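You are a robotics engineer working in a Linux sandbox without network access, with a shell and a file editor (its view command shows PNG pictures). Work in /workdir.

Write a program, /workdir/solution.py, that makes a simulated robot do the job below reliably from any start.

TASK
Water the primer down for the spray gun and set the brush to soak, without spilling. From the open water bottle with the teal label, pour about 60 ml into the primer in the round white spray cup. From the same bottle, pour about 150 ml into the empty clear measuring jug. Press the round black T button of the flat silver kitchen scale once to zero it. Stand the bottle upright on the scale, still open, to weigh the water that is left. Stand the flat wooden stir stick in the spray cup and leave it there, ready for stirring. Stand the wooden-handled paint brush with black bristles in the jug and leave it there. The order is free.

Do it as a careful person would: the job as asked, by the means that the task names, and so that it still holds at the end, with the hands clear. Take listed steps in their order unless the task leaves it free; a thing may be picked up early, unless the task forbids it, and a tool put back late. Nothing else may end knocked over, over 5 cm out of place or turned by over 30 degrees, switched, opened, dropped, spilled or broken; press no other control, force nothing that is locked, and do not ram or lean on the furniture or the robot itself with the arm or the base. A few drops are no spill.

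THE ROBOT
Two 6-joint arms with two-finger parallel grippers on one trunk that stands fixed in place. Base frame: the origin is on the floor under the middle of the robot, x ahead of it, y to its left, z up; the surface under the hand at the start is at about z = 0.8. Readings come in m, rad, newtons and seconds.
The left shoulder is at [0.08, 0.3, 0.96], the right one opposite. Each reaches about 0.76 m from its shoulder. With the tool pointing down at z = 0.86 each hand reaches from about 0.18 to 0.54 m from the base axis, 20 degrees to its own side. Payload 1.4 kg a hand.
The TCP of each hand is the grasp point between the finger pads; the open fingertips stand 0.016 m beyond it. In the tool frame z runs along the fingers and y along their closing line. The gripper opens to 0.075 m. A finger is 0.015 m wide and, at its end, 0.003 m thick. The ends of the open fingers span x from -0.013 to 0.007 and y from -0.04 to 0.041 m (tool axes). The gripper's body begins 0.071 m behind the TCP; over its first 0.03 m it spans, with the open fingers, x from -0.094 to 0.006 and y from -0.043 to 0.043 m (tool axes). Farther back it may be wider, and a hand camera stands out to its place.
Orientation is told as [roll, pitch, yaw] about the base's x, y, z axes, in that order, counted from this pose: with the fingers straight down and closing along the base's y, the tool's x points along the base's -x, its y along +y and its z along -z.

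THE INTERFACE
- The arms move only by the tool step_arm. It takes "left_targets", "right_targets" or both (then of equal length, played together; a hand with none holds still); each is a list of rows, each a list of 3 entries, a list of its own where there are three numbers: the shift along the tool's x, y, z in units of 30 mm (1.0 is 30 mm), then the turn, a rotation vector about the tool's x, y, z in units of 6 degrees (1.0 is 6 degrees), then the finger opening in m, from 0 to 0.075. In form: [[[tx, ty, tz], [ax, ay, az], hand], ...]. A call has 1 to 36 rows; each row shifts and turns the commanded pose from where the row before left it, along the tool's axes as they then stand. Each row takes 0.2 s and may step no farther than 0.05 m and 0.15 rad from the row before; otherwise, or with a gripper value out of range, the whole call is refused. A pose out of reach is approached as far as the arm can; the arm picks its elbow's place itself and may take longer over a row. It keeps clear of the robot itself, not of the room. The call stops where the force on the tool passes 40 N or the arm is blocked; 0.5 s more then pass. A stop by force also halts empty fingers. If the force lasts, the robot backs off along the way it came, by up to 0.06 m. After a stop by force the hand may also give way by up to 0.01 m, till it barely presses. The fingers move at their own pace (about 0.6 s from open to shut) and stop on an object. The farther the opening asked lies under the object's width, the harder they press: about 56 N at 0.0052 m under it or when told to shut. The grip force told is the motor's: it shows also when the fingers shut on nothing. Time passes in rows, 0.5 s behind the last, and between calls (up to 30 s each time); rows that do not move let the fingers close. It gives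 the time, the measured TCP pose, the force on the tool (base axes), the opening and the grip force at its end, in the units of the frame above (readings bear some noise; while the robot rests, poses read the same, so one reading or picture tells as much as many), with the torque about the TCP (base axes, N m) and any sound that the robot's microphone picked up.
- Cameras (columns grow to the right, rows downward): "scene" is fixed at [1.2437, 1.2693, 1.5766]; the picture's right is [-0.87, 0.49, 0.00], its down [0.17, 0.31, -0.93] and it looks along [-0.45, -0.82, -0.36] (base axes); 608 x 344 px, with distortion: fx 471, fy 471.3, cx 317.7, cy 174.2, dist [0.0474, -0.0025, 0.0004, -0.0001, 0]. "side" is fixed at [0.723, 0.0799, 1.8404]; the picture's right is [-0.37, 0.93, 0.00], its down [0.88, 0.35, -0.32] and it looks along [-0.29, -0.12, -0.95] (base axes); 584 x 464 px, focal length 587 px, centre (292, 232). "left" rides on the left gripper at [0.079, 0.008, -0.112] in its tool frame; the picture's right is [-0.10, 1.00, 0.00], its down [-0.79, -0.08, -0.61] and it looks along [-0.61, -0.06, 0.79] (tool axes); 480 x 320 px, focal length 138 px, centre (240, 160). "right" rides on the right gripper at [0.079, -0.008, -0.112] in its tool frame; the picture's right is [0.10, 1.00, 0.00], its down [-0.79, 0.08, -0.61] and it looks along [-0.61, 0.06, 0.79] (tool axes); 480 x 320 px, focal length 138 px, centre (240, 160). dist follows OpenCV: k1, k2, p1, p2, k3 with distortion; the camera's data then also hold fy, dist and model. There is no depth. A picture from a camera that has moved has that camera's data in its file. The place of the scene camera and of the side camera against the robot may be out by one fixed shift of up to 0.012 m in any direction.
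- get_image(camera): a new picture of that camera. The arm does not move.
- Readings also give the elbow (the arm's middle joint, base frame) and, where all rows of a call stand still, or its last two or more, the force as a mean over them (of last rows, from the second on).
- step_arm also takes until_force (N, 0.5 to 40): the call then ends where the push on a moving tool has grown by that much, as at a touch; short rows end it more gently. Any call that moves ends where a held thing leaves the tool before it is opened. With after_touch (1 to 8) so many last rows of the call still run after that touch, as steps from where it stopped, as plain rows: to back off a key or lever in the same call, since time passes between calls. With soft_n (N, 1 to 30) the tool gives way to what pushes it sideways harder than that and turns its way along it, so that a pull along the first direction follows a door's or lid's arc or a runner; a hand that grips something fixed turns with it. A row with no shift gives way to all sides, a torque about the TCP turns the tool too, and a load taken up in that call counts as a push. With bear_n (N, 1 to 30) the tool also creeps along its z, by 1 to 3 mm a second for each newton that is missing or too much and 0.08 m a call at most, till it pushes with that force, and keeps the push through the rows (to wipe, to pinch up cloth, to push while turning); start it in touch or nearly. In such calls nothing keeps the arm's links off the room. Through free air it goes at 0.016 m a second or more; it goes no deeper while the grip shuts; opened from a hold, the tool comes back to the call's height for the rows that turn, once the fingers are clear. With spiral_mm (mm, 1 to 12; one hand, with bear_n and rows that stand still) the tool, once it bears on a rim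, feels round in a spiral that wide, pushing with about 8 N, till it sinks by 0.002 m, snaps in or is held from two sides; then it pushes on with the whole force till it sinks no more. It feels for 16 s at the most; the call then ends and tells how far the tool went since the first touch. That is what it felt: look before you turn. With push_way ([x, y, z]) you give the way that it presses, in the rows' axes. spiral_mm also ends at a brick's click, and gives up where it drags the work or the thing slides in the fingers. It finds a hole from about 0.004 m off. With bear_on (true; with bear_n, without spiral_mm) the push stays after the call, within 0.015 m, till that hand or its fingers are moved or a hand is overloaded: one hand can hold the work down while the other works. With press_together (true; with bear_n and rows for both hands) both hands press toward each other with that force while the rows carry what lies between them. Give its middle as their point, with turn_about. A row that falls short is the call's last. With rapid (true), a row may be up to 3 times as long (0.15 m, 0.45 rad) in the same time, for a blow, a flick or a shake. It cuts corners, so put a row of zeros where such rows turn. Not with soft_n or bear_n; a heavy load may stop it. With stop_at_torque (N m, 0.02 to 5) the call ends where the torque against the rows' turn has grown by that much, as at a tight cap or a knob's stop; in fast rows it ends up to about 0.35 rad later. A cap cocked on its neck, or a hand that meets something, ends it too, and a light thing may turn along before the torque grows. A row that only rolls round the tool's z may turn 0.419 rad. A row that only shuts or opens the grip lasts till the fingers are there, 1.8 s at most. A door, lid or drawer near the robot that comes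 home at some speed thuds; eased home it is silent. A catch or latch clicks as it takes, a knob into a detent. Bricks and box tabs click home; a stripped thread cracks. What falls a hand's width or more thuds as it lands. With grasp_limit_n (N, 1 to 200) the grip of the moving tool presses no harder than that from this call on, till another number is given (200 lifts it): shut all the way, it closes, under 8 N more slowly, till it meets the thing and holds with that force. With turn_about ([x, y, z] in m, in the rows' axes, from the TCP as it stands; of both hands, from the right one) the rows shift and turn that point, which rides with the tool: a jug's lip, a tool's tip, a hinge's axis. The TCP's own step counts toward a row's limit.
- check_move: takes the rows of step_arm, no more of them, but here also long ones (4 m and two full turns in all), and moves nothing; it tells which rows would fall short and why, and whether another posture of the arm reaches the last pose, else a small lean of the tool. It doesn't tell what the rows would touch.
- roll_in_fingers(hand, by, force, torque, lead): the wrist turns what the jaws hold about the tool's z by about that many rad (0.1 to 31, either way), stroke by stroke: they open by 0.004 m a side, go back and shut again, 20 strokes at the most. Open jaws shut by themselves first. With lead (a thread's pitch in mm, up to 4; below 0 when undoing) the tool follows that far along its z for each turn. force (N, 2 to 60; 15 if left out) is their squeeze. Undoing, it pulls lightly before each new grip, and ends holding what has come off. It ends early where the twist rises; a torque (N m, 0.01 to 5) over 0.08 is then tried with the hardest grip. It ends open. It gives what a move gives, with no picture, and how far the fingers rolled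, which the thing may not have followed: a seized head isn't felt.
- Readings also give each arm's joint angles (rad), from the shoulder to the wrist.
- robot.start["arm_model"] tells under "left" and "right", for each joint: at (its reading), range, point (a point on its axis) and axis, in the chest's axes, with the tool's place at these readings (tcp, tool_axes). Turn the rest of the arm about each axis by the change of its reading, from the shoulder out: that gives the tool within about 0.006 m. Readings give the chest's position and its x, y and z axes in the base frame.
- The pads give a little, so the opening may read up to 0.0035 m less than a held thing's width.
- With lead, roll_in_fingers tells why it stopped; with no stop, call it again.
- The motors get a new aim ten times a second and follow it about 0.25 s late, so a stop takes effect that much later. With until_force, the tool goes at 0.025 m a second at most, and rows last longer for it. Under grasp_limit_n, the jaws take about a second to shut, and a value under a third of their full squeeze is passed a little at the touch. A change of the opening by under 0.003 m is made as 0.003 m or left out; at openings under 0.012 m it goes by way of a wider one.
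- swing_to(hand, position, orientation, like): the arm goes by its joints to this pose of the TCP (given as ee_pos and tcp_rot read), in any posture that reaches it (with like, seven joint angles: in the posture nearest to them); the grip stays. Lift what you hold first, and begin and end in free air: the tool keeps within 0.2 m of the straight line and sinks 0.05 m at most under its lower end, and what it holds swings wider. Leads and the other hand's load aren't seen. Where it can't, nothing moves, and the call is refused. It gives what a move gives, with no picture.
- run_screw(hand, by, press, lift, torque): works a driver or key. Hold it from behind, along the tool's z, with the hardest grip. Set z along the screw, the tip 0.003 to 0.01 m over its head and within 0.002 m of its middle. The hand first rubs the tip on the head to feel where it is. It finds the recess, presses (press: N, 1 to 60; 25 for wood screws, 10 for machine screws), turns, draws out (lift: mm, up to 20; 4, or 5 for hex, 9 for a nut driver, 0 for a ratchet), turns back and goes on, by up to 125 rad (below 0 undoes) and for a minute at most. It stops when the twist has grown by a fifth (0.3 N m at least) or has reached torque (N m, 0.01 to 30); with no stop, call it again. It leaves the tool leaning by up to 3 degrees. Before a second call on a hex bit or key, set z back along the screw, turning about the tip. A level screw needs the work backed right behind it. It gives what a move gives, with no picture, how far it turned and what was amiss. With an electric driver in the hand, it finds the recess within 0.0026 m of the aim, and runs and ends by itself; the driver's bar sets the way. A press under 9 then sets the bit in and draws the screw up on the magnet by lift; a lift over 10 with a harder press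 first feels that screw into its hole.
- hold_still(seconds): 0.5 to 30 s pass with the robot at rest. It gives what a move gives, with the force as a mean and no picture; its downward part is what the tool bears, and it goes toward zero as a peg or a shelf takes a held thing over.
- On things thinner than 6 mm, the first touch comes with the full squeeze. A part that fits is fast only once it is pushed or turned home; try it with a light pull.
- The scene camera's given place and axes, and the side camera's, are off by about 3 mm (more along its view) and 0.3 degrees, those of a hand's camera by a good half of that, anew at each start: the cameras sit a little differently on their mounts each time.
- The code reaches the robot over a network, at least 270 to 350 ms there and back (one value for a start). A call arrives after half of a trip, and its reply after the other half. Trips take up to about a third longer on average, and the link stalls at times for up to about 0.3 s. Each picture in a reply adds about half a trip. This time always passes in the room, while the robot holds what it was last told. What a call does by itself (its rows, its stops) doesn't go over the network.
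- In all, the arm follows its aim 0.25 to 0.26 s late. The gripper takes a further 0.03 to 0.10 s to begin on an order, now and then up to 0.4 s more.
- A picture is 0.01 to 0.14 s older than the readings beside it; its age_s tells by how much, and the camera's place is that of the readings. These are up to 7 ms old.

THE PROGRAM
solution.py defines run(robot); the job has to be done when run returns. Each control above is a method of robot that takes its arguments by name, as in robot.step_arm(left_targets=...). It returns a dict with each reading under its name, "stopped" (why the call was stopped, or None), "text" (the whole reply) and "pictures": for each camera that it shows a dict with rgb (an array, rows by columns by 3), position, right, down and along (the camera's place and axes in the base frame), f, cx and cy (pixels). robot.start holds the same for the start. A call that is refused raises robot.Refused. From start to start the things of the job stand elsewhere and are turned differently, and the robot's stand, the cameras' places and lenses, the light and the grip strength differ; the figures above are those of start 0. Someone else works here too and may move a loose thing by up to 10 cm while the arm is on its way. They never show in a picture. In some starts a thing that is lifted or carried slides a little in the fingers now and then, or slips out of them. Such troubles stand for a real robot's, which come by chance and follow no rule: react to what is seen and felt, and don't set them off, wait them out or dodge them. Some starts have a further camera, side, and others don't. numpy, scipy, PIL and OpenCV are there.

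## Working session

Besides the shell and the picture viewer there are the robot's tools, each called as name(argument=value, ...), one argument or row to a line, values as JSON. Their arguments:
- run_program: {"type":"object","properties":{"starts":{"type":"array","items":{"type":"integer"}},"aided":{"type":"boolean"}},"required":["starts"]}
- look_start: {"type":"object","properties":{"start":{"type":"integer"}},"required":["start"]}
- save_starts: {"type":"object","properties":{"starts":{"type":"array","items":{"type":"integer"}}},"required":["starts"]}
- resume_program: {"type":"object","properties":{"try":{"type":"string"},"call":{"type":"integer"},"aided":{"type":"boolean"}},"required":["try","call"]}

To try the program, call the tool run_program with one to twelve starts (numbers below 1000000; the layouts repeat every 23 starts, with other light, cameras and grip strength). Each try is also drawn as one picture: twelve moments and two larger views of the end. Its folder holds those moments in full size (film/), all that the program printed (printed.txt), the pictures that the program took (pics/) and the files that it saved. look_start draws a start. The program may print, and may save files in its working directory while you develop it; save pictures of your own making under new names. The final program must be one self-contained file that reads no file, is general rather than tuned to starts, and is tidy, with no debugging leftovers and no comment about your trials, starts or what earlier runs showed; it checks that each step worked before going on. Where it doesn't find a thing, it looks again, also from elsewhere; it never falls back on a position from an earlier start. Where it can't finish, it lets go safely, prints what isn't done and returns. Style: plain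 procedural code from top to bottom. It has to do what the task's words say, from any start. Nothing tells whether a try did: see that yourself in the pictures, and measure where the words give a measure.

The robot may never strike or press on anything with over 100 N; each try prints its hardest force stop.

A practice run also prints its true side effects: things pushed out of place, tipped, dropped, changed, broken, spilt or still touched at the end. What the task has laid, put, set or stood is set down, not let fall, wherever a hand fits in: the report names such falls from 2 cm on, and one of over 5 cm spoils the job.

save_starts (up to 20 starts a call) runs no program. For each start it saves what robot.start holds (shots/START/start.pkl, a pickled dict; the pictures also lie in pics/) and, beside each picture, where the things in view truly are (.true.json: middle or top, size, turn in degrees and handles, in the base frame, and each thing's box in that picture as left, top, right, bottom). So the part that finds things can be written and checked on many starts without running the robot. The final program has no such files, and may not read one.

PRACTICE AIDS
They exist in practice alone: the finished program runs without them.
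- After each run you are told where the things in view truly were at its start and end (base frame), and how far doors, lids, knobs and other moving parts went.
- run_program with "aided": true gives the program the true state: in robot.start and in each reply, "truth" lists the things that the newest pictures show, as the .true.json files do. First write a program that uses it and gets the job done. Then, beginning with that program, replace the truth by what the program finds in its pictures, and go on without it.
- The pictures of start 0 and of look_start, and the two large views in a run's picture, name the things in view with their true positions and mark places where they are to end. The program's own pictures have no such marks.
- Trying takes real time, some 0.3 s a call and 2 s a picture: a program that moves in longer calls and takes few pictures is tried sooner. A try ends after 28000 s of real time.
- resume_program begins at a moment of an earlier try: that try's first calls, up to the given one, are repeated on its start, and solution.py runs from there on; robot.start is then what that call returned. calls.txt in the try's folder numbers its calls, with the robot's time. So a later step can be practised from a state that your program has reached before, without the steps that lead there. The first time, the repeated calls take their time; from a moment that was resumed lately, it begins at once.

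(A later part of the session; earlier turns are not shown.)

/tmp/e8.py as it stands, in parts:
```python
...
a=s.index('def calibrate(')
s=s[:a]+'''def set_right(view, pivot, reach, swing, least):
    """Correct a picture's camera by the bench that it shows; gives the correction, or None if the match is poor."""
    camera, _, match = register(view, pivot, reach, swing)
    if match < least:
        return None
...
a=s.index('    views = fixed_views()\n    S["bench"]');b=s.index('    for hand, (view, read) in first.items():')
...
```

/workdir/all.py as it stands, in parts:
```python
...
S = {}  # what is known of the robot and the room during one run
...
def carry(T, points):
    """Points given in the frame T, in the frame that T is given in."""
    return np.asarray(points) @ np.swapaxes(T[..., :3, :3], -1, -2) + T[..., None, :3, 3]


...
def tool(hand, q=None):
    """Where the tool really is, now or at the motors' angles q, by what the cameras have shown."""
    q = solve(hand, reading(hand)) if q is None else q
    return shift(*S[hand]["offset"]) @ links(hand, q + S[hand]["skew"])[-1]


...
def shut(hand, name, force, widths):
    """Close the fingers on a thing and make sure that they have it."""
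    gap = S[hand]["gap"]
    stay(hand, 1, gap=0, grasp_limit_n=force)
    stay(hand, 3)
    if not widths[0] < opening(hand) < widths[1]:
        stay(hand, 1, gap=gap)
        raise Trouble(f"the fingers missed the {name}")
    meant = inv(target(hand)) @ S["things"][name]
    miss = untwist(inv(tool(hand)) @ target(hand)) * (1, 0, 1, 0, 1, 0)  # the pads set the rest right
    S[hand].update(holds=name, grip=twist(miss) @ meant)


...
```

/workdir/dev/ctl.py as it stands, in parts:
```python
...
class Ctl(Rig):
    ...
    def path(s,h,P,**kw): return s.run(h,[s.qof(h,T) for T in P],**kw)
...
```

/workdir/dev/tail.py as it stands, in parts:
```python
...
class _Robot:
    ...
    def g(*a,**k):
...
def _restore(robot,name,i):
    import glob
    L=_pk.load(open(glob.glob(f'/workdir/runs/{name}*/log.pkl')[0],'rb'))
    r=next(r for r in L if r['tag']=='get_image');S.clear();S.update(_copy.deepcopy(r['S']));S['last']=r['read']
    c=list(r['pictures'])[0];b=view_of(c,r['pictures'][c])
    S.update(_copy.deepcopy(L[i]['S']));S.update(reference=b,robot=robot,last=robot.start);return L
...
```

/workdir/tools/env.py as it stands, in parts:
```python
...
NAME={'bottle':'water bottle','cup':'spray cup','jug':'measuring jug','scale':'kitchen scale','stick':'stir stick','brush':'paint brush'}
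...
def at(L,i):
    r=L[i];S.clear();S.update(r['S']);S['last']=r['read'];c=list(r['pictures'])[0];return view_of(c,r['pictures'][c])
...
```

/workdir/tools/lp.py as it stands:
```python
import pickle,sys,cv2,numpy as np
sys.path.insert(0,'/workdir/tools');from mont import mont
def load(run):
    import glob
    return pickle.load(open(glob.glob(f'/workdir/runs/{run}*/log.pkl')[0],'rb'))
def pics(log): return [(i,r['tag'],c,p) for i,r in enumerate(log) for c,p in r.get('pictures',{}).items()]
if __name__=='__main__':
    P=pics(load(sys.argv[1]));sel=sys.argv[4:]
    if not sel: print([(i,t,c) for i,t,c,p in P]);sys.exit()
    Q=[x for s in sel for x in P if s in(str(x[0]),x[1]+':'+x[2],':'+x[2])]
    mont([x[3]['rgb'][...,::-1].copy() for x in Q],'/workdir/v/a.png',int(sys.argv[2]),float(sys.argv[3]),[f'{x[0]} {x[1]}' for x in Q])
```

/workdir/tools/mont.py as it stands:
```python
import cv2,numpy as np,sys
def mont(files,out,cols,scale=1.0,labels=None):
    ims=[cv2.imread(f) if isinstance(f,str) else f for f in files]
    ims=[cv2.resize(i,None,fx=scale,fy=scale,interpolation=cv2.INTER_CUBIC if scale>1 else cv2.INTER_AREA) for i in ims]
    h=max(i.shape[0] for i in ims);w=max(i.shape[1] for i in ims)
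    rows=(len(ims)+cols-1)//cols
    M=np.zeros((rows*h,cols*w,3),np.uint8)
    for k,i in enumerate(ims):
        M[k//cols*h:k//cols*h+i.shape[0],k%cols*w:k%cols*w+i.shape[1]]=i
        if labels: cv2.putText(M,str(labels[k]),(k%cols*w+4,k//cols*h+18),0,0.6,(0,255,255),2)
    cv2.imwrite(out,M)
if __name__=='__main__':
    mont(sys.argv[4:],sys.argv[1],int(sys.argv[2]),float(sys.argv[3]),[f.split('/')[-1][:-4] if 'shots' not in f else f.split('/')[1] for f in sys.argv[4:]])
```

View /workdir/runs/049_start5216/film.png

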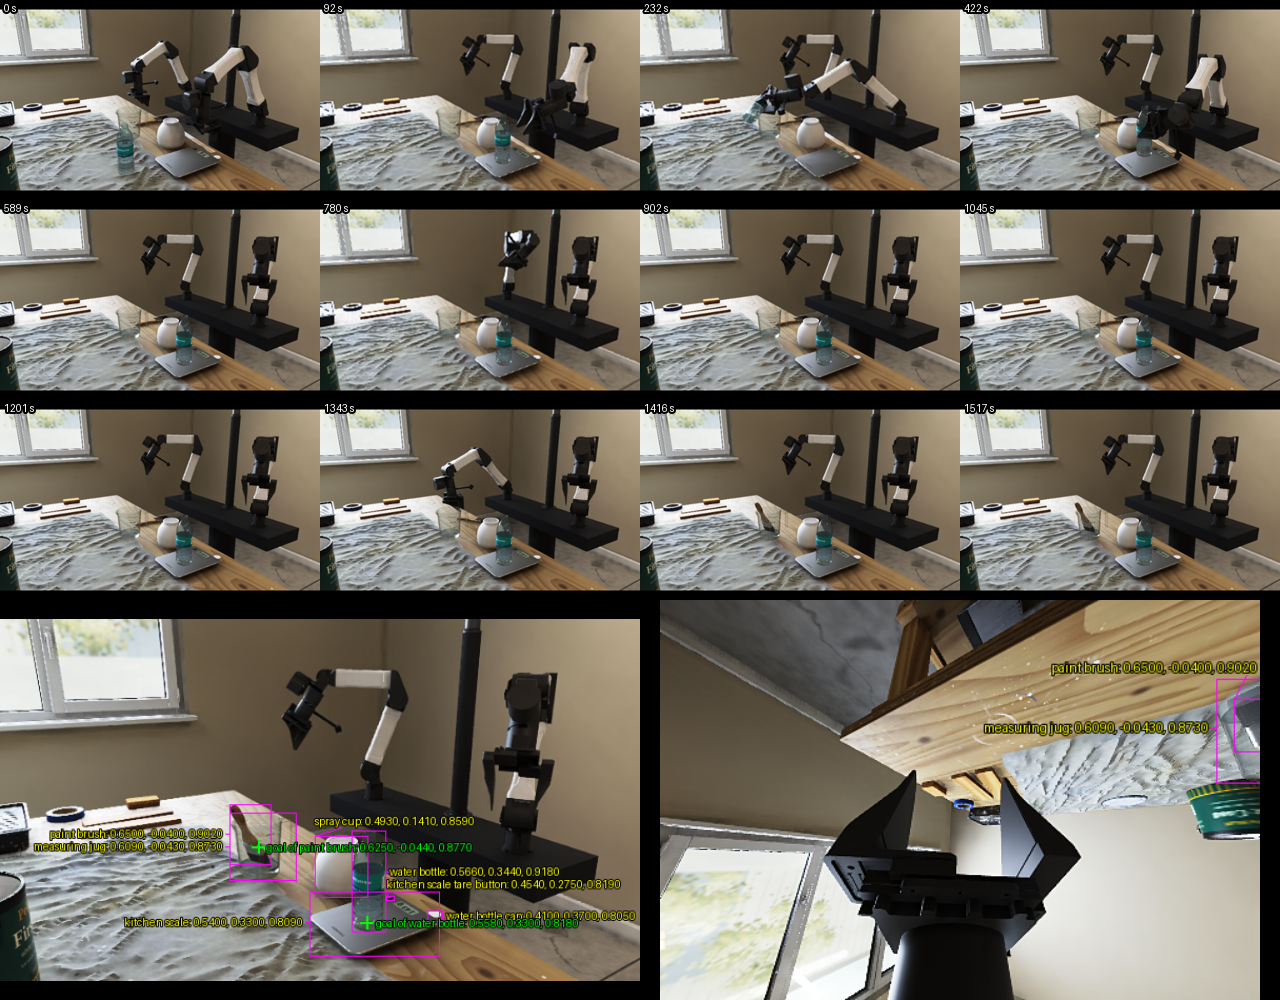

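```bash
cd /workdir && cat > tools/y2.py <<'E'
from env import *
L=load('049_start5216')
at(L,170);g=S['left']['grip'].copy();print('grip',g.round(3));T0=tool('left')@g
print('ends',carry(T0,[(-.1525,0,0),(.1525,0,0)]))
S['last']=L[171];T=tool('left')@g;print('tool',tool('left').round(3));print('ends',carry(T,[(-.1525,0,0),(.1525,0,0)]))
print(L[171]['text'][:900]);print(L[171].get('truth'))
print({k:v[:3,3] for k,v in S['things'].items()})
print(L[171].keys())
ims=[]
for i in (160,161,170,175,176):
    c=list(L[i]['pictures'])[0];ims.append(cv2.resize(L[i]['pictures'][c]['rgb'][...,::-1],(500,380)))
ims.append(ims[0]*0)
cv2.imwrite('v/a.png',np.vstack([np.hstack(ims[:3]),np.hstack(ims[3:])]))
E
python tools/y2.py; grep -h -B3 -A3 "left the tool" runs/049_start5210/out.txt runs/049_start5200/out.txt runs/049_start5211/out.txt | cut -c1-200 | head -90
```

```text
grip [[ 0.998 -0.    -0.07   0.054]
 [-0.    -1.     0.     0.   ]
 [-0.07  -0.    -0.998  0.012]
 [ 0.     0.     0.     1.   ]]
ends [[0.381 0.332 0.851]
 [0.354 0.028 0.85 ]]
tool [[-0.611 -0.644  0.461  0.389]
 [-0.665  0.733  0.142  0.148]
 [-0.429 -0.22  -0.876  0.935]
 [ 0.     0.     0.     1.   ]]
ends [[0.46  0.217 0.958]
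 [0.264 0.012 0.846]]
t: 480.1
left_ee_pos: [0.386, 0.1381, 0.9371]
left_tcp_rot: [-0.253, -0.48, 0.792]
left_contact_force: [0.2, 1.2, -0.5]
left_torque: [-0.01, -0.03, -0.02]
left_opening: 0.0
left_gripper_force: 0.1
left_joint angles: [0.527, 0.075, 0.0, 1.955, 0.721, 1.95, 1.18]
left_elbow: [0.0941, 0.28, 1.2231]
right_ee_pos: [0.2905, -0.4485, 1.0506]
right_tcp_rot: [-0.002, -0.585, -0.592]
right_contact_force: [0.8, 0.2, 0.7]
right_torque: [0.02, 0.01, -0.03]
right_opening: 0.0751
right_gripper_force: 0.0
right_joint angles: [-0.567, -0.33, 0.0, 1.876, 1.009, 1.587, 0.021]
right_elbow: [0.005, -0.265, 1.2102]
left joints allow a turn about the tool's z of: [3.316, -0.873]
chest position: [0.0001, 0.0, 0.9599]
chest axes: [[1.0, 0.0, 0.0], [0.0, 1.0, 0.0], [0.0, 0.0, 1.0]]
heard: thud
stopped in row 19 (left hand): the held thing left the tool; the commanded pose is now the measured one
[{'name': 'kitchen scale tare button', 'centre': [0.454, 0.275, 0.819], 'handles': [[0.454, 0.275, 0.821]], 'moves': 'slides', 'axis': [0.0, 0.0, -1.0], 'now': -0.0, 'shut_open': [0.0, 0.002]}, {'name': 'water bottle', 'centre': [0.567, 0.343, 0.917], 'size': [0.062, 0.062, 0.199], 'yaw': 98.0, 'tilt': 0, 'foot_top_z': [0.818, 1.017]}, {'name': 'spray cup', 'centre': [0.493, 0.141, 0.859], 'size': [0.131, 0.131, 0.119], 'yaw': 26.0, 'tilt': 0, 'foot_top_z': [0.8, 0.919]}, {'name': 'measuring jug', 'centre': [0.608, -0.044, 0.873], 'size': [0.173, 0.12, 0.145], 'yaw': 176.0, 'tilt': 0, 'foot_top_z': [0.8, 0.946], 'handles': [[0.528, -0.038, 0.879]]}, {'name': 'kitchen scale pan', 'top': [0.558, 0.33, 0.818], 'size': [0.146, 0.14], 'yaw': -90.0}, {'name': 'stir stick', 'centre': [0.184, 0.062, 0.002], 'size': [0.305, 0.028, 0.004], 'yaw': 99.0, 'tilt': 0, 'foot_top_z': [0.0, 0.003]}, {'name':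 'paint brush', 'centre': [0.419, -0.165, 0.808], 'size': [0.22, 0.051, 0.017], 'yaw': -180.0, 'tilt': 0, 'foot_top_z': [0.8, 0.817], 'handles': [[0.483, -0.165, 0.808]]}, {'name': 'water bottle cap', 'centre': [0.41, 0.37, 0.805], 'size': [0.03, 0.03, 0.01], 'yaw': -90.0, 'tilt': 0, 'foot_top_z': [0.8, 0.81]}, {'name': 'kitchen scale', 'centre': [0.54, 0.33, 0.809], 'size': [0.17, 0.22, 0.018], 'yaw': -90.0, 'tilt': 0, 'foot_top_z': [0.8, 0.818]}]
{'scale': array([0.545, 0.336, 0.8  ]), 'bottle': array([0.568, 0.35 , 0.818]), 'cup': array([0.497, 0.149, 0.8  ]), 'jug': array([ 0.624, -0.034,  0.8  ]), 'stick': array([0.369, 0.179, 0.8  ]), 'brush': array([ 0.424, -0.151,  0.8  ])}
dict_keys(['stopped', 'text', 't', 'left_ee_pos', 'left_tcp_rot', 'left_contact_force', 'left_torque', 'left_opening', 'left_gripper_force', 'left_joint angles', 'left_elbow', 'right_ee_pos', 'right_tcp_rot', 'right_contact_force', 'right_torque', 'right_opening', 'right_gripper_force', 'right_joint angles', 'right_elbow', "left joints allow a turn about the tool's z of", 'chest position', 'chest axes', 'heard', 'stopped in row 19 (left hand)', 'truth', 'pictures', 'tag', 'kw', 'S', 'read', 'tr'])
     r #228 n=3 at [ 0.336 -0.216  0.811] err [ 0 -2  6] [-0.2 -0.1 -0.1] op 0.0505 36.2 F [-0.4, 1.2, 8.5]
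   plan [0. 0.] cost 0.00
     r #229 n=3 at [ 0.336 -0.216  0.814] err [ 0 -2  4] [-0.3 -0.1 -0.2] op 0.0505 36.6 F [3.9, 0.8, 0.3]
   ! 230 ['stopped in row 10 (right hand): the held thing left the tool; the commanded pose is now the measured one']
   TROUBLE the arm was stopped: stopped in row 10 (right hand): the held thing left the tool; the commanded pose is now the measured one
  TROUBLE the arm was stopped: stopped in row 10 (right hand): the held thing left the tool; the commanded pose is now the measured one
 TROUBLE the arm was stopped: stopped in row 10 (right hand): the held thing left the tool; the commanded pose is now the measured one
> recover #231 t=667.0 real=1912
 plan [0. 0.] cost 0.00
 > park left #231 t=667.0 real=1912
--
> pour jug #55 t=144.8 real=348
 plan [-1.638 -0.152  0.059  0.053  0.   ] cost 4.52
 plan bent cost 0.44
 ! 55 ['stopped in row 9 (left hand): the held thing left the tool; the commanded pose is now the measured one']
 TROUBLE the arm was stopped: stopped in row 9 (left hand): the held thing left the tool; the commanded pose is now the measured one
> recover #56 t=152.0 real=376
   l #56 n=1 at [0.565 0.243 1.016] err [0 1 0] [-0.  -0.   0.1] op 0.0534 0.1 F [-0.2, 0.3, 0.0]
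 plan [0.    0.121] cost 1.36
--
   fit stick left219 q=0.76 w=62 moved [ 0 -9  0] [ 0.4  0.8 -0.5] | vs truth [10 39  3] tilt 1.3/0
 plan [0.    0.105] cost 0.00
 plan bent cost 0.49
 ! 220 ['stopped in row 9 (left hand): the held thing left the tool; the commanded pose is now the measured one']
 TROUBLE the arm was stopped: stopped in row 9 (left hand): the held thing left the tool; the commanded pose is now the measured one
> recover #221 t=652.9 real=1750
   l #221 n=1 at [0.379 0.017 0.915] err [0 0 0] [ 0.1  0.  -0. ] op 0.025 0.1 F [-2.9, 1.6, -0.5]
 plan [0. 0.] cost 0.00
--
    l #27 n=4 at [0.801 0.183 0.948] err [-1  1 42] [-0.6 -5.1  0.2] op 0.056 7.5 F [-15.9, 3.5, 4.0]
    l #28 n=1 at [0.801 0.183 0.948] err [-1  1 67] [-1.2 -8.9  0.2] op 0.056 7.8 F [-14.5, 2.8, 5.0]
    l #29 n=3 at [0.801 0.183 0.948] err [-2  1  1] [0.4 0.7 0.1] op 0.056 7.5 F [-17.1, 3.3, 1.6]
  ! 30 ['stopped in row 11 (left hand): the held thing left the tool; the commanded pose is now the measured one']
  TROUBLE the arm was stopped: stopped in row 11 (left hand): the held thing left the tool; the commanded pose is now the measured one
 TROUBLE the arm was stopped: stopped in row 11 (left hand): the held thing left the tool; the commanded pose is now the measured one
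> recover #31 t=79.9 real=247
   l #31 n=1 at [0.779 0.189 0.988] err [0 0 0] [ 0.   0.1 -0.1] op 0.0589 0.1 F [-0.4, -0.8, 0.9]
 plan [0.072 0.005] cost 1.21
--
    l #45 n=1 at [0.802 0.185 0.948] err [-1 -1 72] [-1.7 -9.7  0.1] op 0.0493 10.6 F [-14.5, 3.4, 5.5]
    l #46 n=3 at [0.802 0.185 0.948] err [-1 -1 11] [-0.  -0.6  0.2] op 0.0493 10.5 F [-17.5, 3.4, 2.7]
    l #47 n=16 at [0.767 0.19  0.95 ] err [ 1  0 46] [-0.9 -6.9  0.2] op 0.0473 0.0 F [-3.7, 0.8, -0.8]
  ! 48 ['stopped in row 1 (left hand): the held thing left the tool; the commanded pose is now the measured one']
  TROUBLE the arm was stopped: stopped in row 1 (left hand): the held thing left the tool; the commanded pose is now the measured one
 TROUBLE the arm was stopped: stopped in row 1 (left hand): the held thing left the tool; the commanded pose is now the measured one
> recover #49 t=129.0 real=460
   l #49 n=1 at [0.768 0.19  0.999] err [0 0 0] [-0.  -0.   0.1] op 0.0571 0.1 F [-0.2, 0.1, -0.3]
 plan [0.035 0.   ] cost 0.48
```

```bash
cd /workdir && cat > tools/y3.py <<'E'
from env import *
for f in sorted(glob.glob('/workdir/runs/0[2-4]*')):
    if not os.path.exists(f+'/out.txt') or 'left the tool' not in open(f+'/out.txt').read(): continue
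    try: L=pickle.load(open(f+'/log.pkl','rb'))
    except Exception as e: print(f,e);continue
    for i,r in enumerate(L):
        if r.get('stopped') and 'left the tool' in r['stopped']:
            h='left' if 'left hand' in r['stopped'] else 'right';n=r['S'][h].get('holds')
            j=max(k for k in range(i) if L[k]['kw'].get('grasp_limit_n'))
            nm=NAME.get(n);t0=L[j]['tr'].get(nm);t1=r['tr'].get(nm)
            print(f[-13:],i,n,h,r['stopped'][:18],'dt',round(r['t']-L[j]['t'],1),'calls',i-j,'moved',(np.subtract(r[h+'_ee_pos'],L[j][h+'_ee_pos'])*1e3).round(),'op',r[h+'_opening'],'thud' in r['text'],t0 and t0['centre'],t1 and (t1['centre'],t1['tilt']))
E
python tools/y3.py; grep -E "fit bottle side" runs/049_start5216/out.txt | cut -c1-130 | awk 'NR%1==0' | grep -vE "moved \[ ?-?[0-9] +-?[0-9] +-?[0-9]\]" | head
```

```text
 fit bottle side31+scene32 q=0.43 w=140 moved [ -1  -2 -15] [ 0.  -2.4 -0. ] | vs truth [-1  9  1] tilt 2.3/1
 fit bottle side34+scene35 q=0.50 w=156 moved [  0  -4 -11] [-0.  -0.7  0. ] | vs truth [ 1  8 -1] tilt 0.9/0
 fit bottle side34+scene35 q=0.50 w=156 moved [ 0 -4 13] [-0.  -0.7  0. ] | vs truth [ 2  8 -1] tilt 1.0/0
 fit bottle side34+scene35 q=0.50 w=156 moved [  0  -4 -35] [-0. -1.  0.] | vs truth [ 2  8 -1] tilt 1.2/0
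 fit bottle side34+scene35 q=0.46 w=155 moved [-4 -4 15] [-0.  -0.4 -0. ] | vs truth [ -2   8 -22] tilt 0.6/0
 fit bottle side53+scene54 q=0.42 w=140 moved [ -3  -4 -21] [-0.  -0.2  0. ] | vs truth [-1  6 -6] tilt 0.4/1
 fit bottle side53+scene54 q=0.41 w=141 moved [ -4  -4 -45] [-0.  -0.2  0. ] | vs truth [-1  6 -5] tilt 0.4/1
 fit bottle side57+scene58 q=0.55 w=154 moved [  4 -14   6] [0.  0.2 0. ] | vs truth [ 1  8 -4] tilt 64.9/65
 fit bottle side57+scene58 q=0.53 w=153 moved [ -5  28 -16] [0.  0.1 0. ] | vs truth [ 0  6 -6] tilt 64.9/65
 fit bottle side64+scene65 q=0.42 w=133 moved [ -2   2 -17] [-0.  -1.5 -0. ] | vs truth [-2  6 -6] tilt 0.9/1Traceback (most recent call last):
  File "/workdir/tools/y3.py", line 9, in <module>
    j=max(k for k in range(i) if L[k]['kw'].get('grasp_limit_n'))
ValueError: max() iterable argument is empty
```

View /workdir/v/a.png

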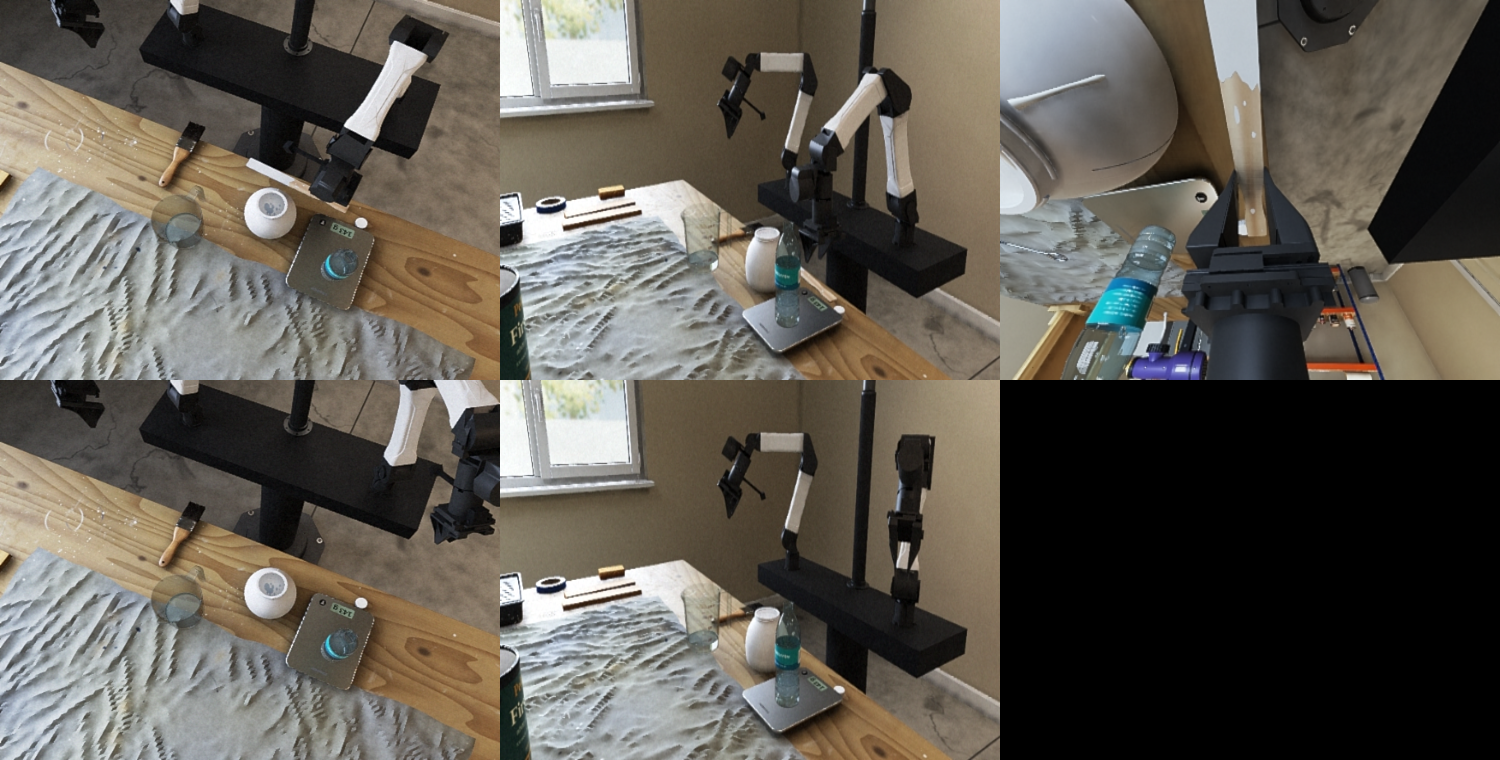

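```bash
cd /workdir && python - <<'E'
s=open('tools/y3.py').read()
s=s.replace("j=max(k for k in range(i) if L[k]['kw'].get('grasp_limit_n'))","j=max([0]+[k for k in range(i) if L[k].get('kw',{}).get('grasp_limit_n')])")
open('tools/y3.py','w').write(s)
E
python tools/y3.py 2>&1 | cut -c1-220
```

```text
s/030_start13 32 None left stopped in row 1 ( dt 68.1 calls 32 moved [ 433. -125.    6.] op 0.0184 False None None
s/030_start36 32 None left stopped in row 1 ( dt 71.2 calls 32 moved [ 432. -126.   17.] op 0.0161 False None None
s/030_start59 26 bottle left stopped in row 10  dt 6.8 calls 4 moved [ -2.   1. 113.] op 0.0211 False [0.826, 0.171, 0.9] ([0.779, 0.186, 0.9], 0)
s/031_start13 22 bottle left stopped in row 9 ( dt 6.0 calls 4 moved [-8.  2. 45.] op 0.0212 False [0.824, 0.171, 0.9] ([0.823, 0.171, 0.9], 0)
s/031_start36 18 None left stopped in row 1 ( dt 50.1 calls 18 moved [ 426. -125.   30.] op 0.0302 False None None
s/031_start59 22 bottle left stopped in row 10  dt 5.8 calls 4 moved [-9. -0. 47.] op 0.0282 False [0.823, 0.169, 0.9] ([0.821, 0.169, 0.9], 0)
s/035_start13 18 None left stopped in row 7 ( dt 49.3 calls 18 moved [ 406. -122.   86.] op 0.0184 False None None
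035_start2313 18 None left stopped in row 4 ( dt 51.1 calls 18 moved [ 433. -130.   40.] op 0.0093 False None None
s/035_start36 18 None left stopped in row 7 ( dt 51.0 calls 18 moved [ 406. -129.   61.] op 0.0151 False None None
038_start4659 54 bottle left stopped in row 9 ( dt 6.0 calls 3 moved [-9.  4. 95.] op 0.0414 False [0.754, 0.181, 0.9] ([0.76, 0.176, 0.9], 0)
038_start4682 19 bottle left stopped in row 15  dt 5.5 calls 2 moved [-29.   5.  48.] op 0.0347 False [0.784, 0.178, 0.901] ([0.781, 0.178, 0.9], 0)
039_start4613 15 None left stopped in row 1 ( dt 45.7 calls 15 moved [ 426. -127.  -35.] op 0.0521 False None None
039_start4613 16 None left stopped in row 19  dt 5.9 calls 1 moved [-90.  15. 149.] op 0.0243 False None None
039_start4636 38 bottle left stopped in row 9 ( dt 6.8 calls 3 moved [-11.   2.  95.] op 0.0295 False [0.768, 0.181, 0.9] ([0.771, 0.182, 0.9], 0)
039_start4659 16 None left stopped in row 3 ( dt 2.7 calls 1 moved [-19.   2.   9.] op 0.0277 False None None
040_start4601 199 brush right stopped in row 9 ( dt 6.6 calls 3 moved [-2. -5. 47.] op 0.0078 False None None
040_start4615 28 bottle left stopped in row 9 ( dt 6.9 calls 3 moved [ -4.   8. 108.] op 0.0328 False None None
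041_start4626 58 bottle left stopped in row 8 ( dt 6.3 calls 3 moved [-3.  0. 86.] op 0.0461 False None None
041_start4626 80 bottle left stopped in row 7 ( dt 6.6 calls 3 moved [-3.  2. 77.] op 0.0372 False None None
043_start4607 228 brush right stopped in row 10  dt 7.1 calls 3 moved [ 2.  1. 52.] op 0.0 False [0.319, -0.264, 0.808] ([0.315, -0.264, 0.808], 0)
043_start4632 201 stick left stopped in row 11  dt 11.6 calls 5 moved [ 21. -32.  72.] op 0.0 False [0.365, 0.079, 0.802] ([0.366, 0.069, 0.811], 4)
049_start5200 55 bottle left stopped in row 9 ( dt 13.3 calls 6 moved [ 40. -40. 114.] op 0.0284 False [0.516, 0.278, 0.918] ([0.527, 0.28, 0.918], 0)
049_start5200 220 stick left stopped in row 9 ( dt 11.0 calls 5 moved [ 43. -32.  99.] op 0.0 False [0.325, 0.058, 0.802] ([0.356, 0.023, 0.802], 0)
049_start5210 230 brush right stopped in row 10  dt 6.8 calls 3 moved [-1.  1. 51.] op 0.0064 False [0.369, -0.218, 0.808] ([0.359, -0.221, 0.808], 0)
049_start5211 30 bottle left stopped in row 11  dt 5.1 calls 2 moved [-22.   4. -27.] op 0.0339 False [0.79, 0.18, 0.903] ([0.82, 0.174, 0.9], 0)
049_start5211 48 bottle left stopped in row 1 ( dt 6.6 calls 3 moved [-33.   6. -20.] op 0.0322 False [0.794, 0.176, 0.903] ([0.792, 0.178, 0.9], 0)
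049_start5216 171 stick left stopped in row 19  dt 13.2 calls 5 moved [ 18. -85. 122.] op 0.0 True [0.365, 0.172, 0.802] ([0.184, 0.062, 0.002], 0)
```

```bash
cd /workdir && for s in 5200 5210; do echo == $s; grep -m1 -B14 -A12 "cannot reach" runs/049_start$s/out.txt | grep -v "fit " | cut -c1-180; done; echo == 5205; grep -m1 -B6 -A10 "not seen where" runs/049_start5205/out.txt | cut -c1-180
```

```text
== 5200
 TROUBLE the arm cannot reach there
> recover #301 t=873.0 real=2073
 plan [0. 0.] cost 0.00
 > park left #301 t=873.0 real=2073
 plan [0.    0.014] cost 2.42
   r #301 n=4 at [ 0.607 -0.125  1.182] err [-2  1 -8] [-0.6  1.4  0.4] op 0.0302 33.1 F [-6.9, -1.9, -6.1]
 > park right #302 t=878.7 real=2077
  plan bent cost 0.06
    r #302 n=28 at [ 0.45 -0.45  1.1 ] err [-2  2 -6] [0.5 1.3 0.3] op 0.0302 32.9 F [2.7, -0.5, 1.0]
 survey sca 0.57/126>0.57[10  3] bot 0.51/214>0.51[6 7] cup 0.62/130>0.62[7 6] jug 0.41/165>0.41 
> stand_in brush jug #306 t=886.6 real=2094
 plan [0.179 0.104] cost 0.00
 plan bent cost 0.04
== 5210
   r #270 n=8 at [ 0.622 -0.116  1.161] err [-2 -1 -7] [-0.1  1.   0.1] op 0.0302 31.7 F [-6.6, -2.1, -5.4]
 TROUBLE the arm cannot reach there
> recover #273 t=765.3 real=2048
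 plan [0. 0.] cost 0.00
 > park left #273 t=765.3 real=2048
 plan [0.    0.004] cost 1409.01
 > park right #273 t=765.3 real=2048
  plan bent cost 2.73
    r #274 n=37 at [ 0.45 -0.45  1.1 ] err [-1 -1 -7] [ 0.4  1.3 -0.1] op 0.0302 31.6 F [-0.6, 1.2, 1.9]
 survey sca 0.59/126>0.59[ 1 -4] bot 0.53/219>0.53[-4 -2] cup 0.64/138>0.64[-3 -3] jug 0.38/176>0.38 
> stand_in brush jug #278 t=778.5 real=2071
 plan [0.179 0.104] cost 0.00
 plan bent cost 0.03
   r #278 n=26 at [ 0.591 -0.119  1.188] err [-1  0 -9] [-0.6  1.8  0.1] op 0.0302 31.7 F [-5.8, -3.3, -5.7]
== 5205
   cal right None [12 -1  3] [ 0.5 -0.3  2.2] q=0.42
   fit brush right217 q=0.74 w=90 moved [-1  1  0] [0.  0.  0.1] | vs truth [ 9 -1  0] tilt 0.0/0
     r #218 n=6 at [ 0.294 -0.266  0.841] err [ 0  1 -2] [ 0.1  0.2 -0.3] op 0.0677 0.0 F [2.1, -0.1, 1.9]
   reg right219 q=0.31 [ 1  2 -2] [-0.4 -0.  -0.3]
   cal right None [13  1  0] [ 0.5 -0.7  2.5] q=0.31
   fit brush right219 q=0.15 w=82 moved [10  1  0] [0. 0. 1.] | vs truth [-12  72   0] tilt 0.0/0
   TROUBLE the brush is not seen where it was
  TROUBLE the brush is not seen where it was
 TROUBLE the brush is not seen where it was
> recover #220 t=610.4 real=1724
 plan [0. 0.] cost 0.00
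 > park left #220 t=610.4 real=1724
 plan [0.076 0.   ] cost 0.86
   r #220 n=10 at [ 0.294 -0.265  0.915] err [-1  1  1] [ 0.2  0.1 -0.1] op 0.0677 0.1 F [-0.4, -0.8, -2.0]
 > park right #221 t=614.7 real=1729
    r #221 n=12 at [ 0.29 -0.45  1.05] err [1 0 3] [-0.2 -0.6  0.2] op 0.0677 0.1 F [-0.4, 1.0, -2.4]
 survey sca 0.71/124>0.71[ 8 -4] bot 0.51/205>0.51[ 5 -2] cup 0.60/133>0.60[ 8 -2] jug 0.58/189>0.58 bru 0.03/117>0.60[ 8 -1] ['brush']
```

```bash
cd /workdir && sed -n '/> take_bottle/,/> stand_bottle/p' runs/049_start5211/out.txt | grep -v "fit bottle side" | head -90 | cut -c1-170
```

```text
> take_bottle #20 t=55.3 real=131
 plan [-0.143  0.074  0.125] cost 760.89
 > fetch_bottle #20 t=55.3 real=131
  plan bent cost 0.26
    l #20 n=23 at [0.716 0.197 0.959] err [-1  1 -2] [-0.   0.   0.1] op 0.0748 0.1 F [2.6, -0.7, 1.3]
  survey sca 0.70/92[4 6] bot 0.62/193[1 8] cup 0.58/77[3 7] jug 0.52/130 sti 0.95/108[4 7] bru 0.65/82[4 8] 
  fit bottle left23 q=0.45 w=135 moved [-2 -2 -1] [-0.2  0.2  0. ] | vs truth [-1  6 -1] tilt 0.3/0
    l #24 n=9 at [0.776 0.187 0.941] err [0 1 0] [-0.1  0.3  0.2] op 0.0748 0.0 F [-13.9, 2.3, 2.9]
    l #25 n=10 at [0.805 0.183 0.94 ] err [1 1 1] [-0.1  0.3  0.4] op 0.0748 0.0 F [-15.1, 1.8, 2.8]
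  ! 26 ['left hand out of reach, approached as far as the arm can: row 1 (row 1: the arm is stretched; short by 0.008 m and 0.0 rad)']
    l #26 n=1 at [0.819 0.18  0.937] err [ -6   2 -60] [1.4 7.6 0.1] op 0.058 4.7 F [-2.3, 0.6, -1.2]
    l #27 n=4 at [0.801 0.183 0.948] err [-1  1 42] [-0.6 -5.1  0.2] op 0.056 7.5 F [-15.9, 3.5, 4.0]
    l #28 n=1 at [0.801 0.183 0.948] err [-1  1 67] [-1.2 -8.9  0.2] op 0.056 7.8 F [-14.5, 2.8, 5.0]
    l #29 n=3 at [0.801 0.183 0.948] err [-2  1  1] [0.4 0.7 0.1] op 0.056 7.5 F [-17.1, 3.3, 1.6]
  ! 30 ['stopped in row 11 (left hand): the held thing left the tool; the commanded pose is now the measured one']
  TROUBLE the arm was stopped: stopped in row 11 (left hand): the held thing left the tool; the commanded pose is now the measured one
 TROUBLE the arm was stopped: stopped in row 11 (left hand): the held thing left the tool; the commanded pose is now the measured one
> recover #31 t=79.9 real=247
   l #31 n=1 at [0.779 0.189 0.988] err [0 0 0] [ 0.   0.1 -0.1] op 0.0589 0.1 F [-0.4, -0.8, 0.9]
 plan [0.072 0.005] cost 1.21
   l #32 n=10 at [0.709 0.199 0.977] err [ 1  0 -9] [ 0.2  1.1 -0.1] op 0.0589 0.3 F [5.7, -0.9, -2.7]
 > park left #33 t=84.1 real=251
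    l #33 n=24 at [0.29 0.45 1.05] err [ 0  1 -3] [-0.3  1.1  0.3] op 0.0589 0.0 F [1.4, -1.3, -0.3]
 plan [0. 0.] cost 0.00
 > park right #35 t=90.8 real=255
 survey sca 0.71/129>0.72[4 6] bot 0.62/194>0.64[1 7] cup 0.66/117>0.66[3 7] jug 0.48/158>0.48 sti 0.86/143>0.86[4 7] bru 0.57/106>0.57[4 8] ['bottle']
> take_bottle #37 t=90.8 real=267
 plan [-0.179  0.096  0.125] cost 756.03
 > fetch_bottle #37 t=90.8 real=268
    l #37 n=24 at [0.718 0.197 0.959] err [ 0 -2  1] [ 0.1 -0.3 -0.5] op 0.0751 0.0 F [-5.8, 0.7, 2.7]
  survey sca 0.70/92[4 6] bot 0.63/192[1 8] cup 0.57/77>0.57[3 7] jug 0.53/132 sti 0.95/109[4 7] bru 0.66/80[4 8] 
  fit bottle left40 q=0.47 w=136 moved [-1 -4  0] [-0.3  0.2 -0. ] | vs truth [0 4 0] tilt 0.3/0
    l #41 n=9 at [0.776 0.189 0.941] err [ 0  0 -1] [ 0.1 -0.1 -0. ] op 0.0751 0.1 F [-7.8, 2.6, 1.5]
    l #42 n=10 at [0.806 0.184 0.94 ] err [ 0 -1  1] [ 0.1 -0.1 -0.1] op 0.0751 0.0 F [-7.1, 2.1, 2.3]
  ! 43 ['left hand out of reach, approached as far as the arm can: row 1 (row 1: the arm is stretched; short by 0.009 m and 0.0 rad)']
    l #43 n=1 at [0.82  0.182 0.937] err [ -3   0 -32] [0.8 3.2 0.3] op 0.0519 3.7 F [3.2, 0.5, -0.8]
    l #44 n=4 at [0.802 0.185 0.948] err [-2 -1 79] [ -1.9 -10.4   0.1] op 0.0493 10.7 F [-14.2, 2.9, 5.4]
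    l #45 n=1 at [0.802 0.185 0.948] err [-1 -1 72] [-1.7 -9.7  0.1] op 0.0493 10.6 F [-14.5, 3.4, 5.5]
    l #46 n=3 at [0.802 0.185 0.948] err [-1 -1 11] [-0.  -0.6  0.2] op 0.0493 10.5 F [-17.5, 3.4, 2.7]
    l #47 n=16 at [0.767 0.19  0.95 ] err [ 1  0 46] [-0.9 -6.9  0.2] op 0.0473 0.0 F [-3.7, 0.8, -0.8]
  ! 48 ['stopped in row 1 (left hand): the held thing left the tool; the commanded pose is now the measured one']
  TROUBLE the arm was stopped: stopped in row 1 (left hand): the held thing left the tool; the commanded pose is now the measured one
 TROUBLE the arm was stopped: stopped in row 1 (left hand): the held thing left the tool; the commanded pose is now the measured one
> recover #49 t=129.0 real=460
   l #49 n=1 at [0.768 0.19  0.999] err [0 0 0] [-0.  -0.   0.1] op 0.0571 0.1 F [-0.2, 0.1, -0.3]
 plan [0.035 0.   ] cost 0.48
   l #50 n=6 at [0.734 0.195 0.99 ] err [ 1  1 -6] [ 0.1 -0.1  0. ] op 0.0571 0.0 F [6.0, -1.0, -1.6]
 > park left #51 t=132.4 real=465
    l #51 n=25 at [0.29 0.45 1.05] err [-2  2 -8] [-0.2 -0.3  0.4] op 0.0571 0.1 F [2.3, 0.4, 0.2]
 plan [0. 0.] cost 0.00
 > park right #53 t=139.2 real=473
 survey sca 0.72/129>0.72[4 6] bot 0.62/196>0.62[1 8] cup 0.66/117>0.66[3 7] jug 0.49/158>0.49 sti 0.86/143>0.86[4 7] bru 0.57/106>0.57[4 8] 
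> take_bottle #55 t=139.2 real=485
 plan [-0.185  0.087  0.125] cost 5.55
 plan [-0.185  0.087  0.125] cost 5.55
   l #55 n=22 at [0.69  0.205 0.964] err [ 0 -1  0] [ 0.2 -0.1 -0.3] op 0.0751 0.0 F [-2.0, 1.3, 0.9]
 survey sca 0.69/98[4 6] bot 0.61/196[1 8] cup 0.58/76>0.58[3 7] jug 0.49/142 sti 0.94/126[4 7] bru 0.66/73[4 8] 
 fit bottle left58 q=0.57 w=137 moved [-1  0  6] [ 0.2  0.  -0. ] | vs truth [0 8 6] tilt 0.2/0
   l #59 n=8 at [0.739 0.196 0.93 ] err [-1 -2 -1] [ 0.2  0.3 -0.3] op 0.0751 0.1 F [-7.7, 1.2, 1.4]
 fit bottle left60 q=0.50 w=154 moved [-1  1 -1] [ 0.3 -0.1 -0. ] | vs truth [ 0  8 -1] tilt 0.3/0
   l #61 n=8 at [0.797 0.185 0.925] err [ 1 -2  9] [ 0.1 -0.8 -0.4] op 0.0751 0.0 F [-11.5, 2.7, 2.3]
   l #62 n=1 at [0.797 0.185 0.925] err [ 0 -1  4] [ 0.3 -0.4 -0.1] op 0.058 7.9 F [2.3, 0.3, 1.6]
   l #63 n=3 at [0.797 0.185 0.925] err [ 0 -1  4] [ 0.2 -0.5 -0.1] op 0.058 7.8 F [-0.8, 0.1, 1.5]
   l #64 n=5 at [0.797 0.185 0.925] err [ 2 -1  7] [ 0.3 -1.   0.3] op 0.058 8.4 F [11.1, -1.3, -4.2]
   l #65 n=9 at [0.783 0.188 0.986] err [-1 -1 -9] [0.6 0.8 0.1] op 0.058 7.5 F [8.8, -2.1, -4.1]
> stand_bottle scale #68 t=170.3 real=556
> take_bottle #78 t=202.2 real=622
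 plan [-1.154  0.22   0.09 ] cost 0.25
 plan bent cost 0.98
   l #78 n=28 at [0.519 0.335 0.961] err [-1  0 -1] [ 0.2  0.6 -0.1] op 0.0751 0.2 F [-2.3, -2.5, 0.2]
 survey sca 0.70/125[3 6] bot 0.57/190[2 7] cup 0.60/117>0.60[3 7] jug 0.49/158 sti 0.84/124[4 6] bru 0.57/106[4 8] 
 fit bottle left81 q=0.60 w=144 moved [ 5  0 -2] [-0.6  0.2  0. ] | vs truth [ 6  7 -1] tilt 0.7/0
   l #82 n=9 at [0.544 0.291 0.92 ] err [ 0  0 -2] [-0.1 -0.4 -0. ] op 0.0751 0.1 F [-0.3, 1.3, 1.4]
 fit bottle left83 q=0.53 w=157 moved [ 1 -1 -2] [-0.3  0.6  0. ] | vs truth [ 2  6 -1] tilt 0.6/0
   l #84 n=9 at [0.567 0.237 0.907] err [-1  0 -3] [-0.   0.1 -0.1] op 0.0751 0.1 F [-2.4, 0.3, 2.5]
   l #85 n=1 at [0.567 0.237 0.907] err [ 0  1 -3] [-0.3  0.1  0.3] op 0.058 8.1 F [2.6, 2.6, 1.2]
   l #86 n=3 at [0.567 0.237 0.907] err [ 0  1 -3] [-0.3  0.1  0.3] op 0.058 8.0 F [0.7, 0.5, 1.9]
   l #87 n=5 at [0.567 0.237 0.907] err [-1  0 -2] [-0.2 -0.2 -0.2] op 0.0568 9.5 F [-1.6, 0.3, -2.1]
   l #88 n=9 at [0.561 0.251 0.97 ] err [ 0  1 -3] [0.1 0.7 0.2] op 0.0568 10.4 F [-0.1, -1.1, -7.1]
> pour jug #91 t=229.4 real=685
 plan [-2.026 -0.177  0.059  0.055  0.   ] cost 4.57
 plan bent cost 0.60
   l #92 n=43 at [ 0.667 -0.02   0.993] err [ 1  1 10] [-0.7 -1.1  0.2] op 0.0568 11.0 F [-1.4, 1.3, -2.3]
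 survey sca 0.71/129[3 6] cup 0.62/108[3 7] jug 0.40/81>0.40 sti 0.83/112[4 7] bru 0.60/92[4 8] 
   l #95 n=14 at [ 0.676 -0.011  1.004] err [0 1 6] [-0.4 -0.8  0.1] op 0.0568 10.3 F [-4.9, 3.0, -2.1]
   l #97 n=38 at [ 0.674 -0.015  0.992] err [-1  0 -3] [0.2 0.3 0. ] op 0.0568 10.7 F [1.9, -2.8, -5.8]
 POURED ('jug', 97.0)
> stand_bottle scale #98 t=260.3 real=809
> take_bottle #108 t=292.2 real=888
 plan [-1.144  0.22   0.09 ] cost 0.23
```

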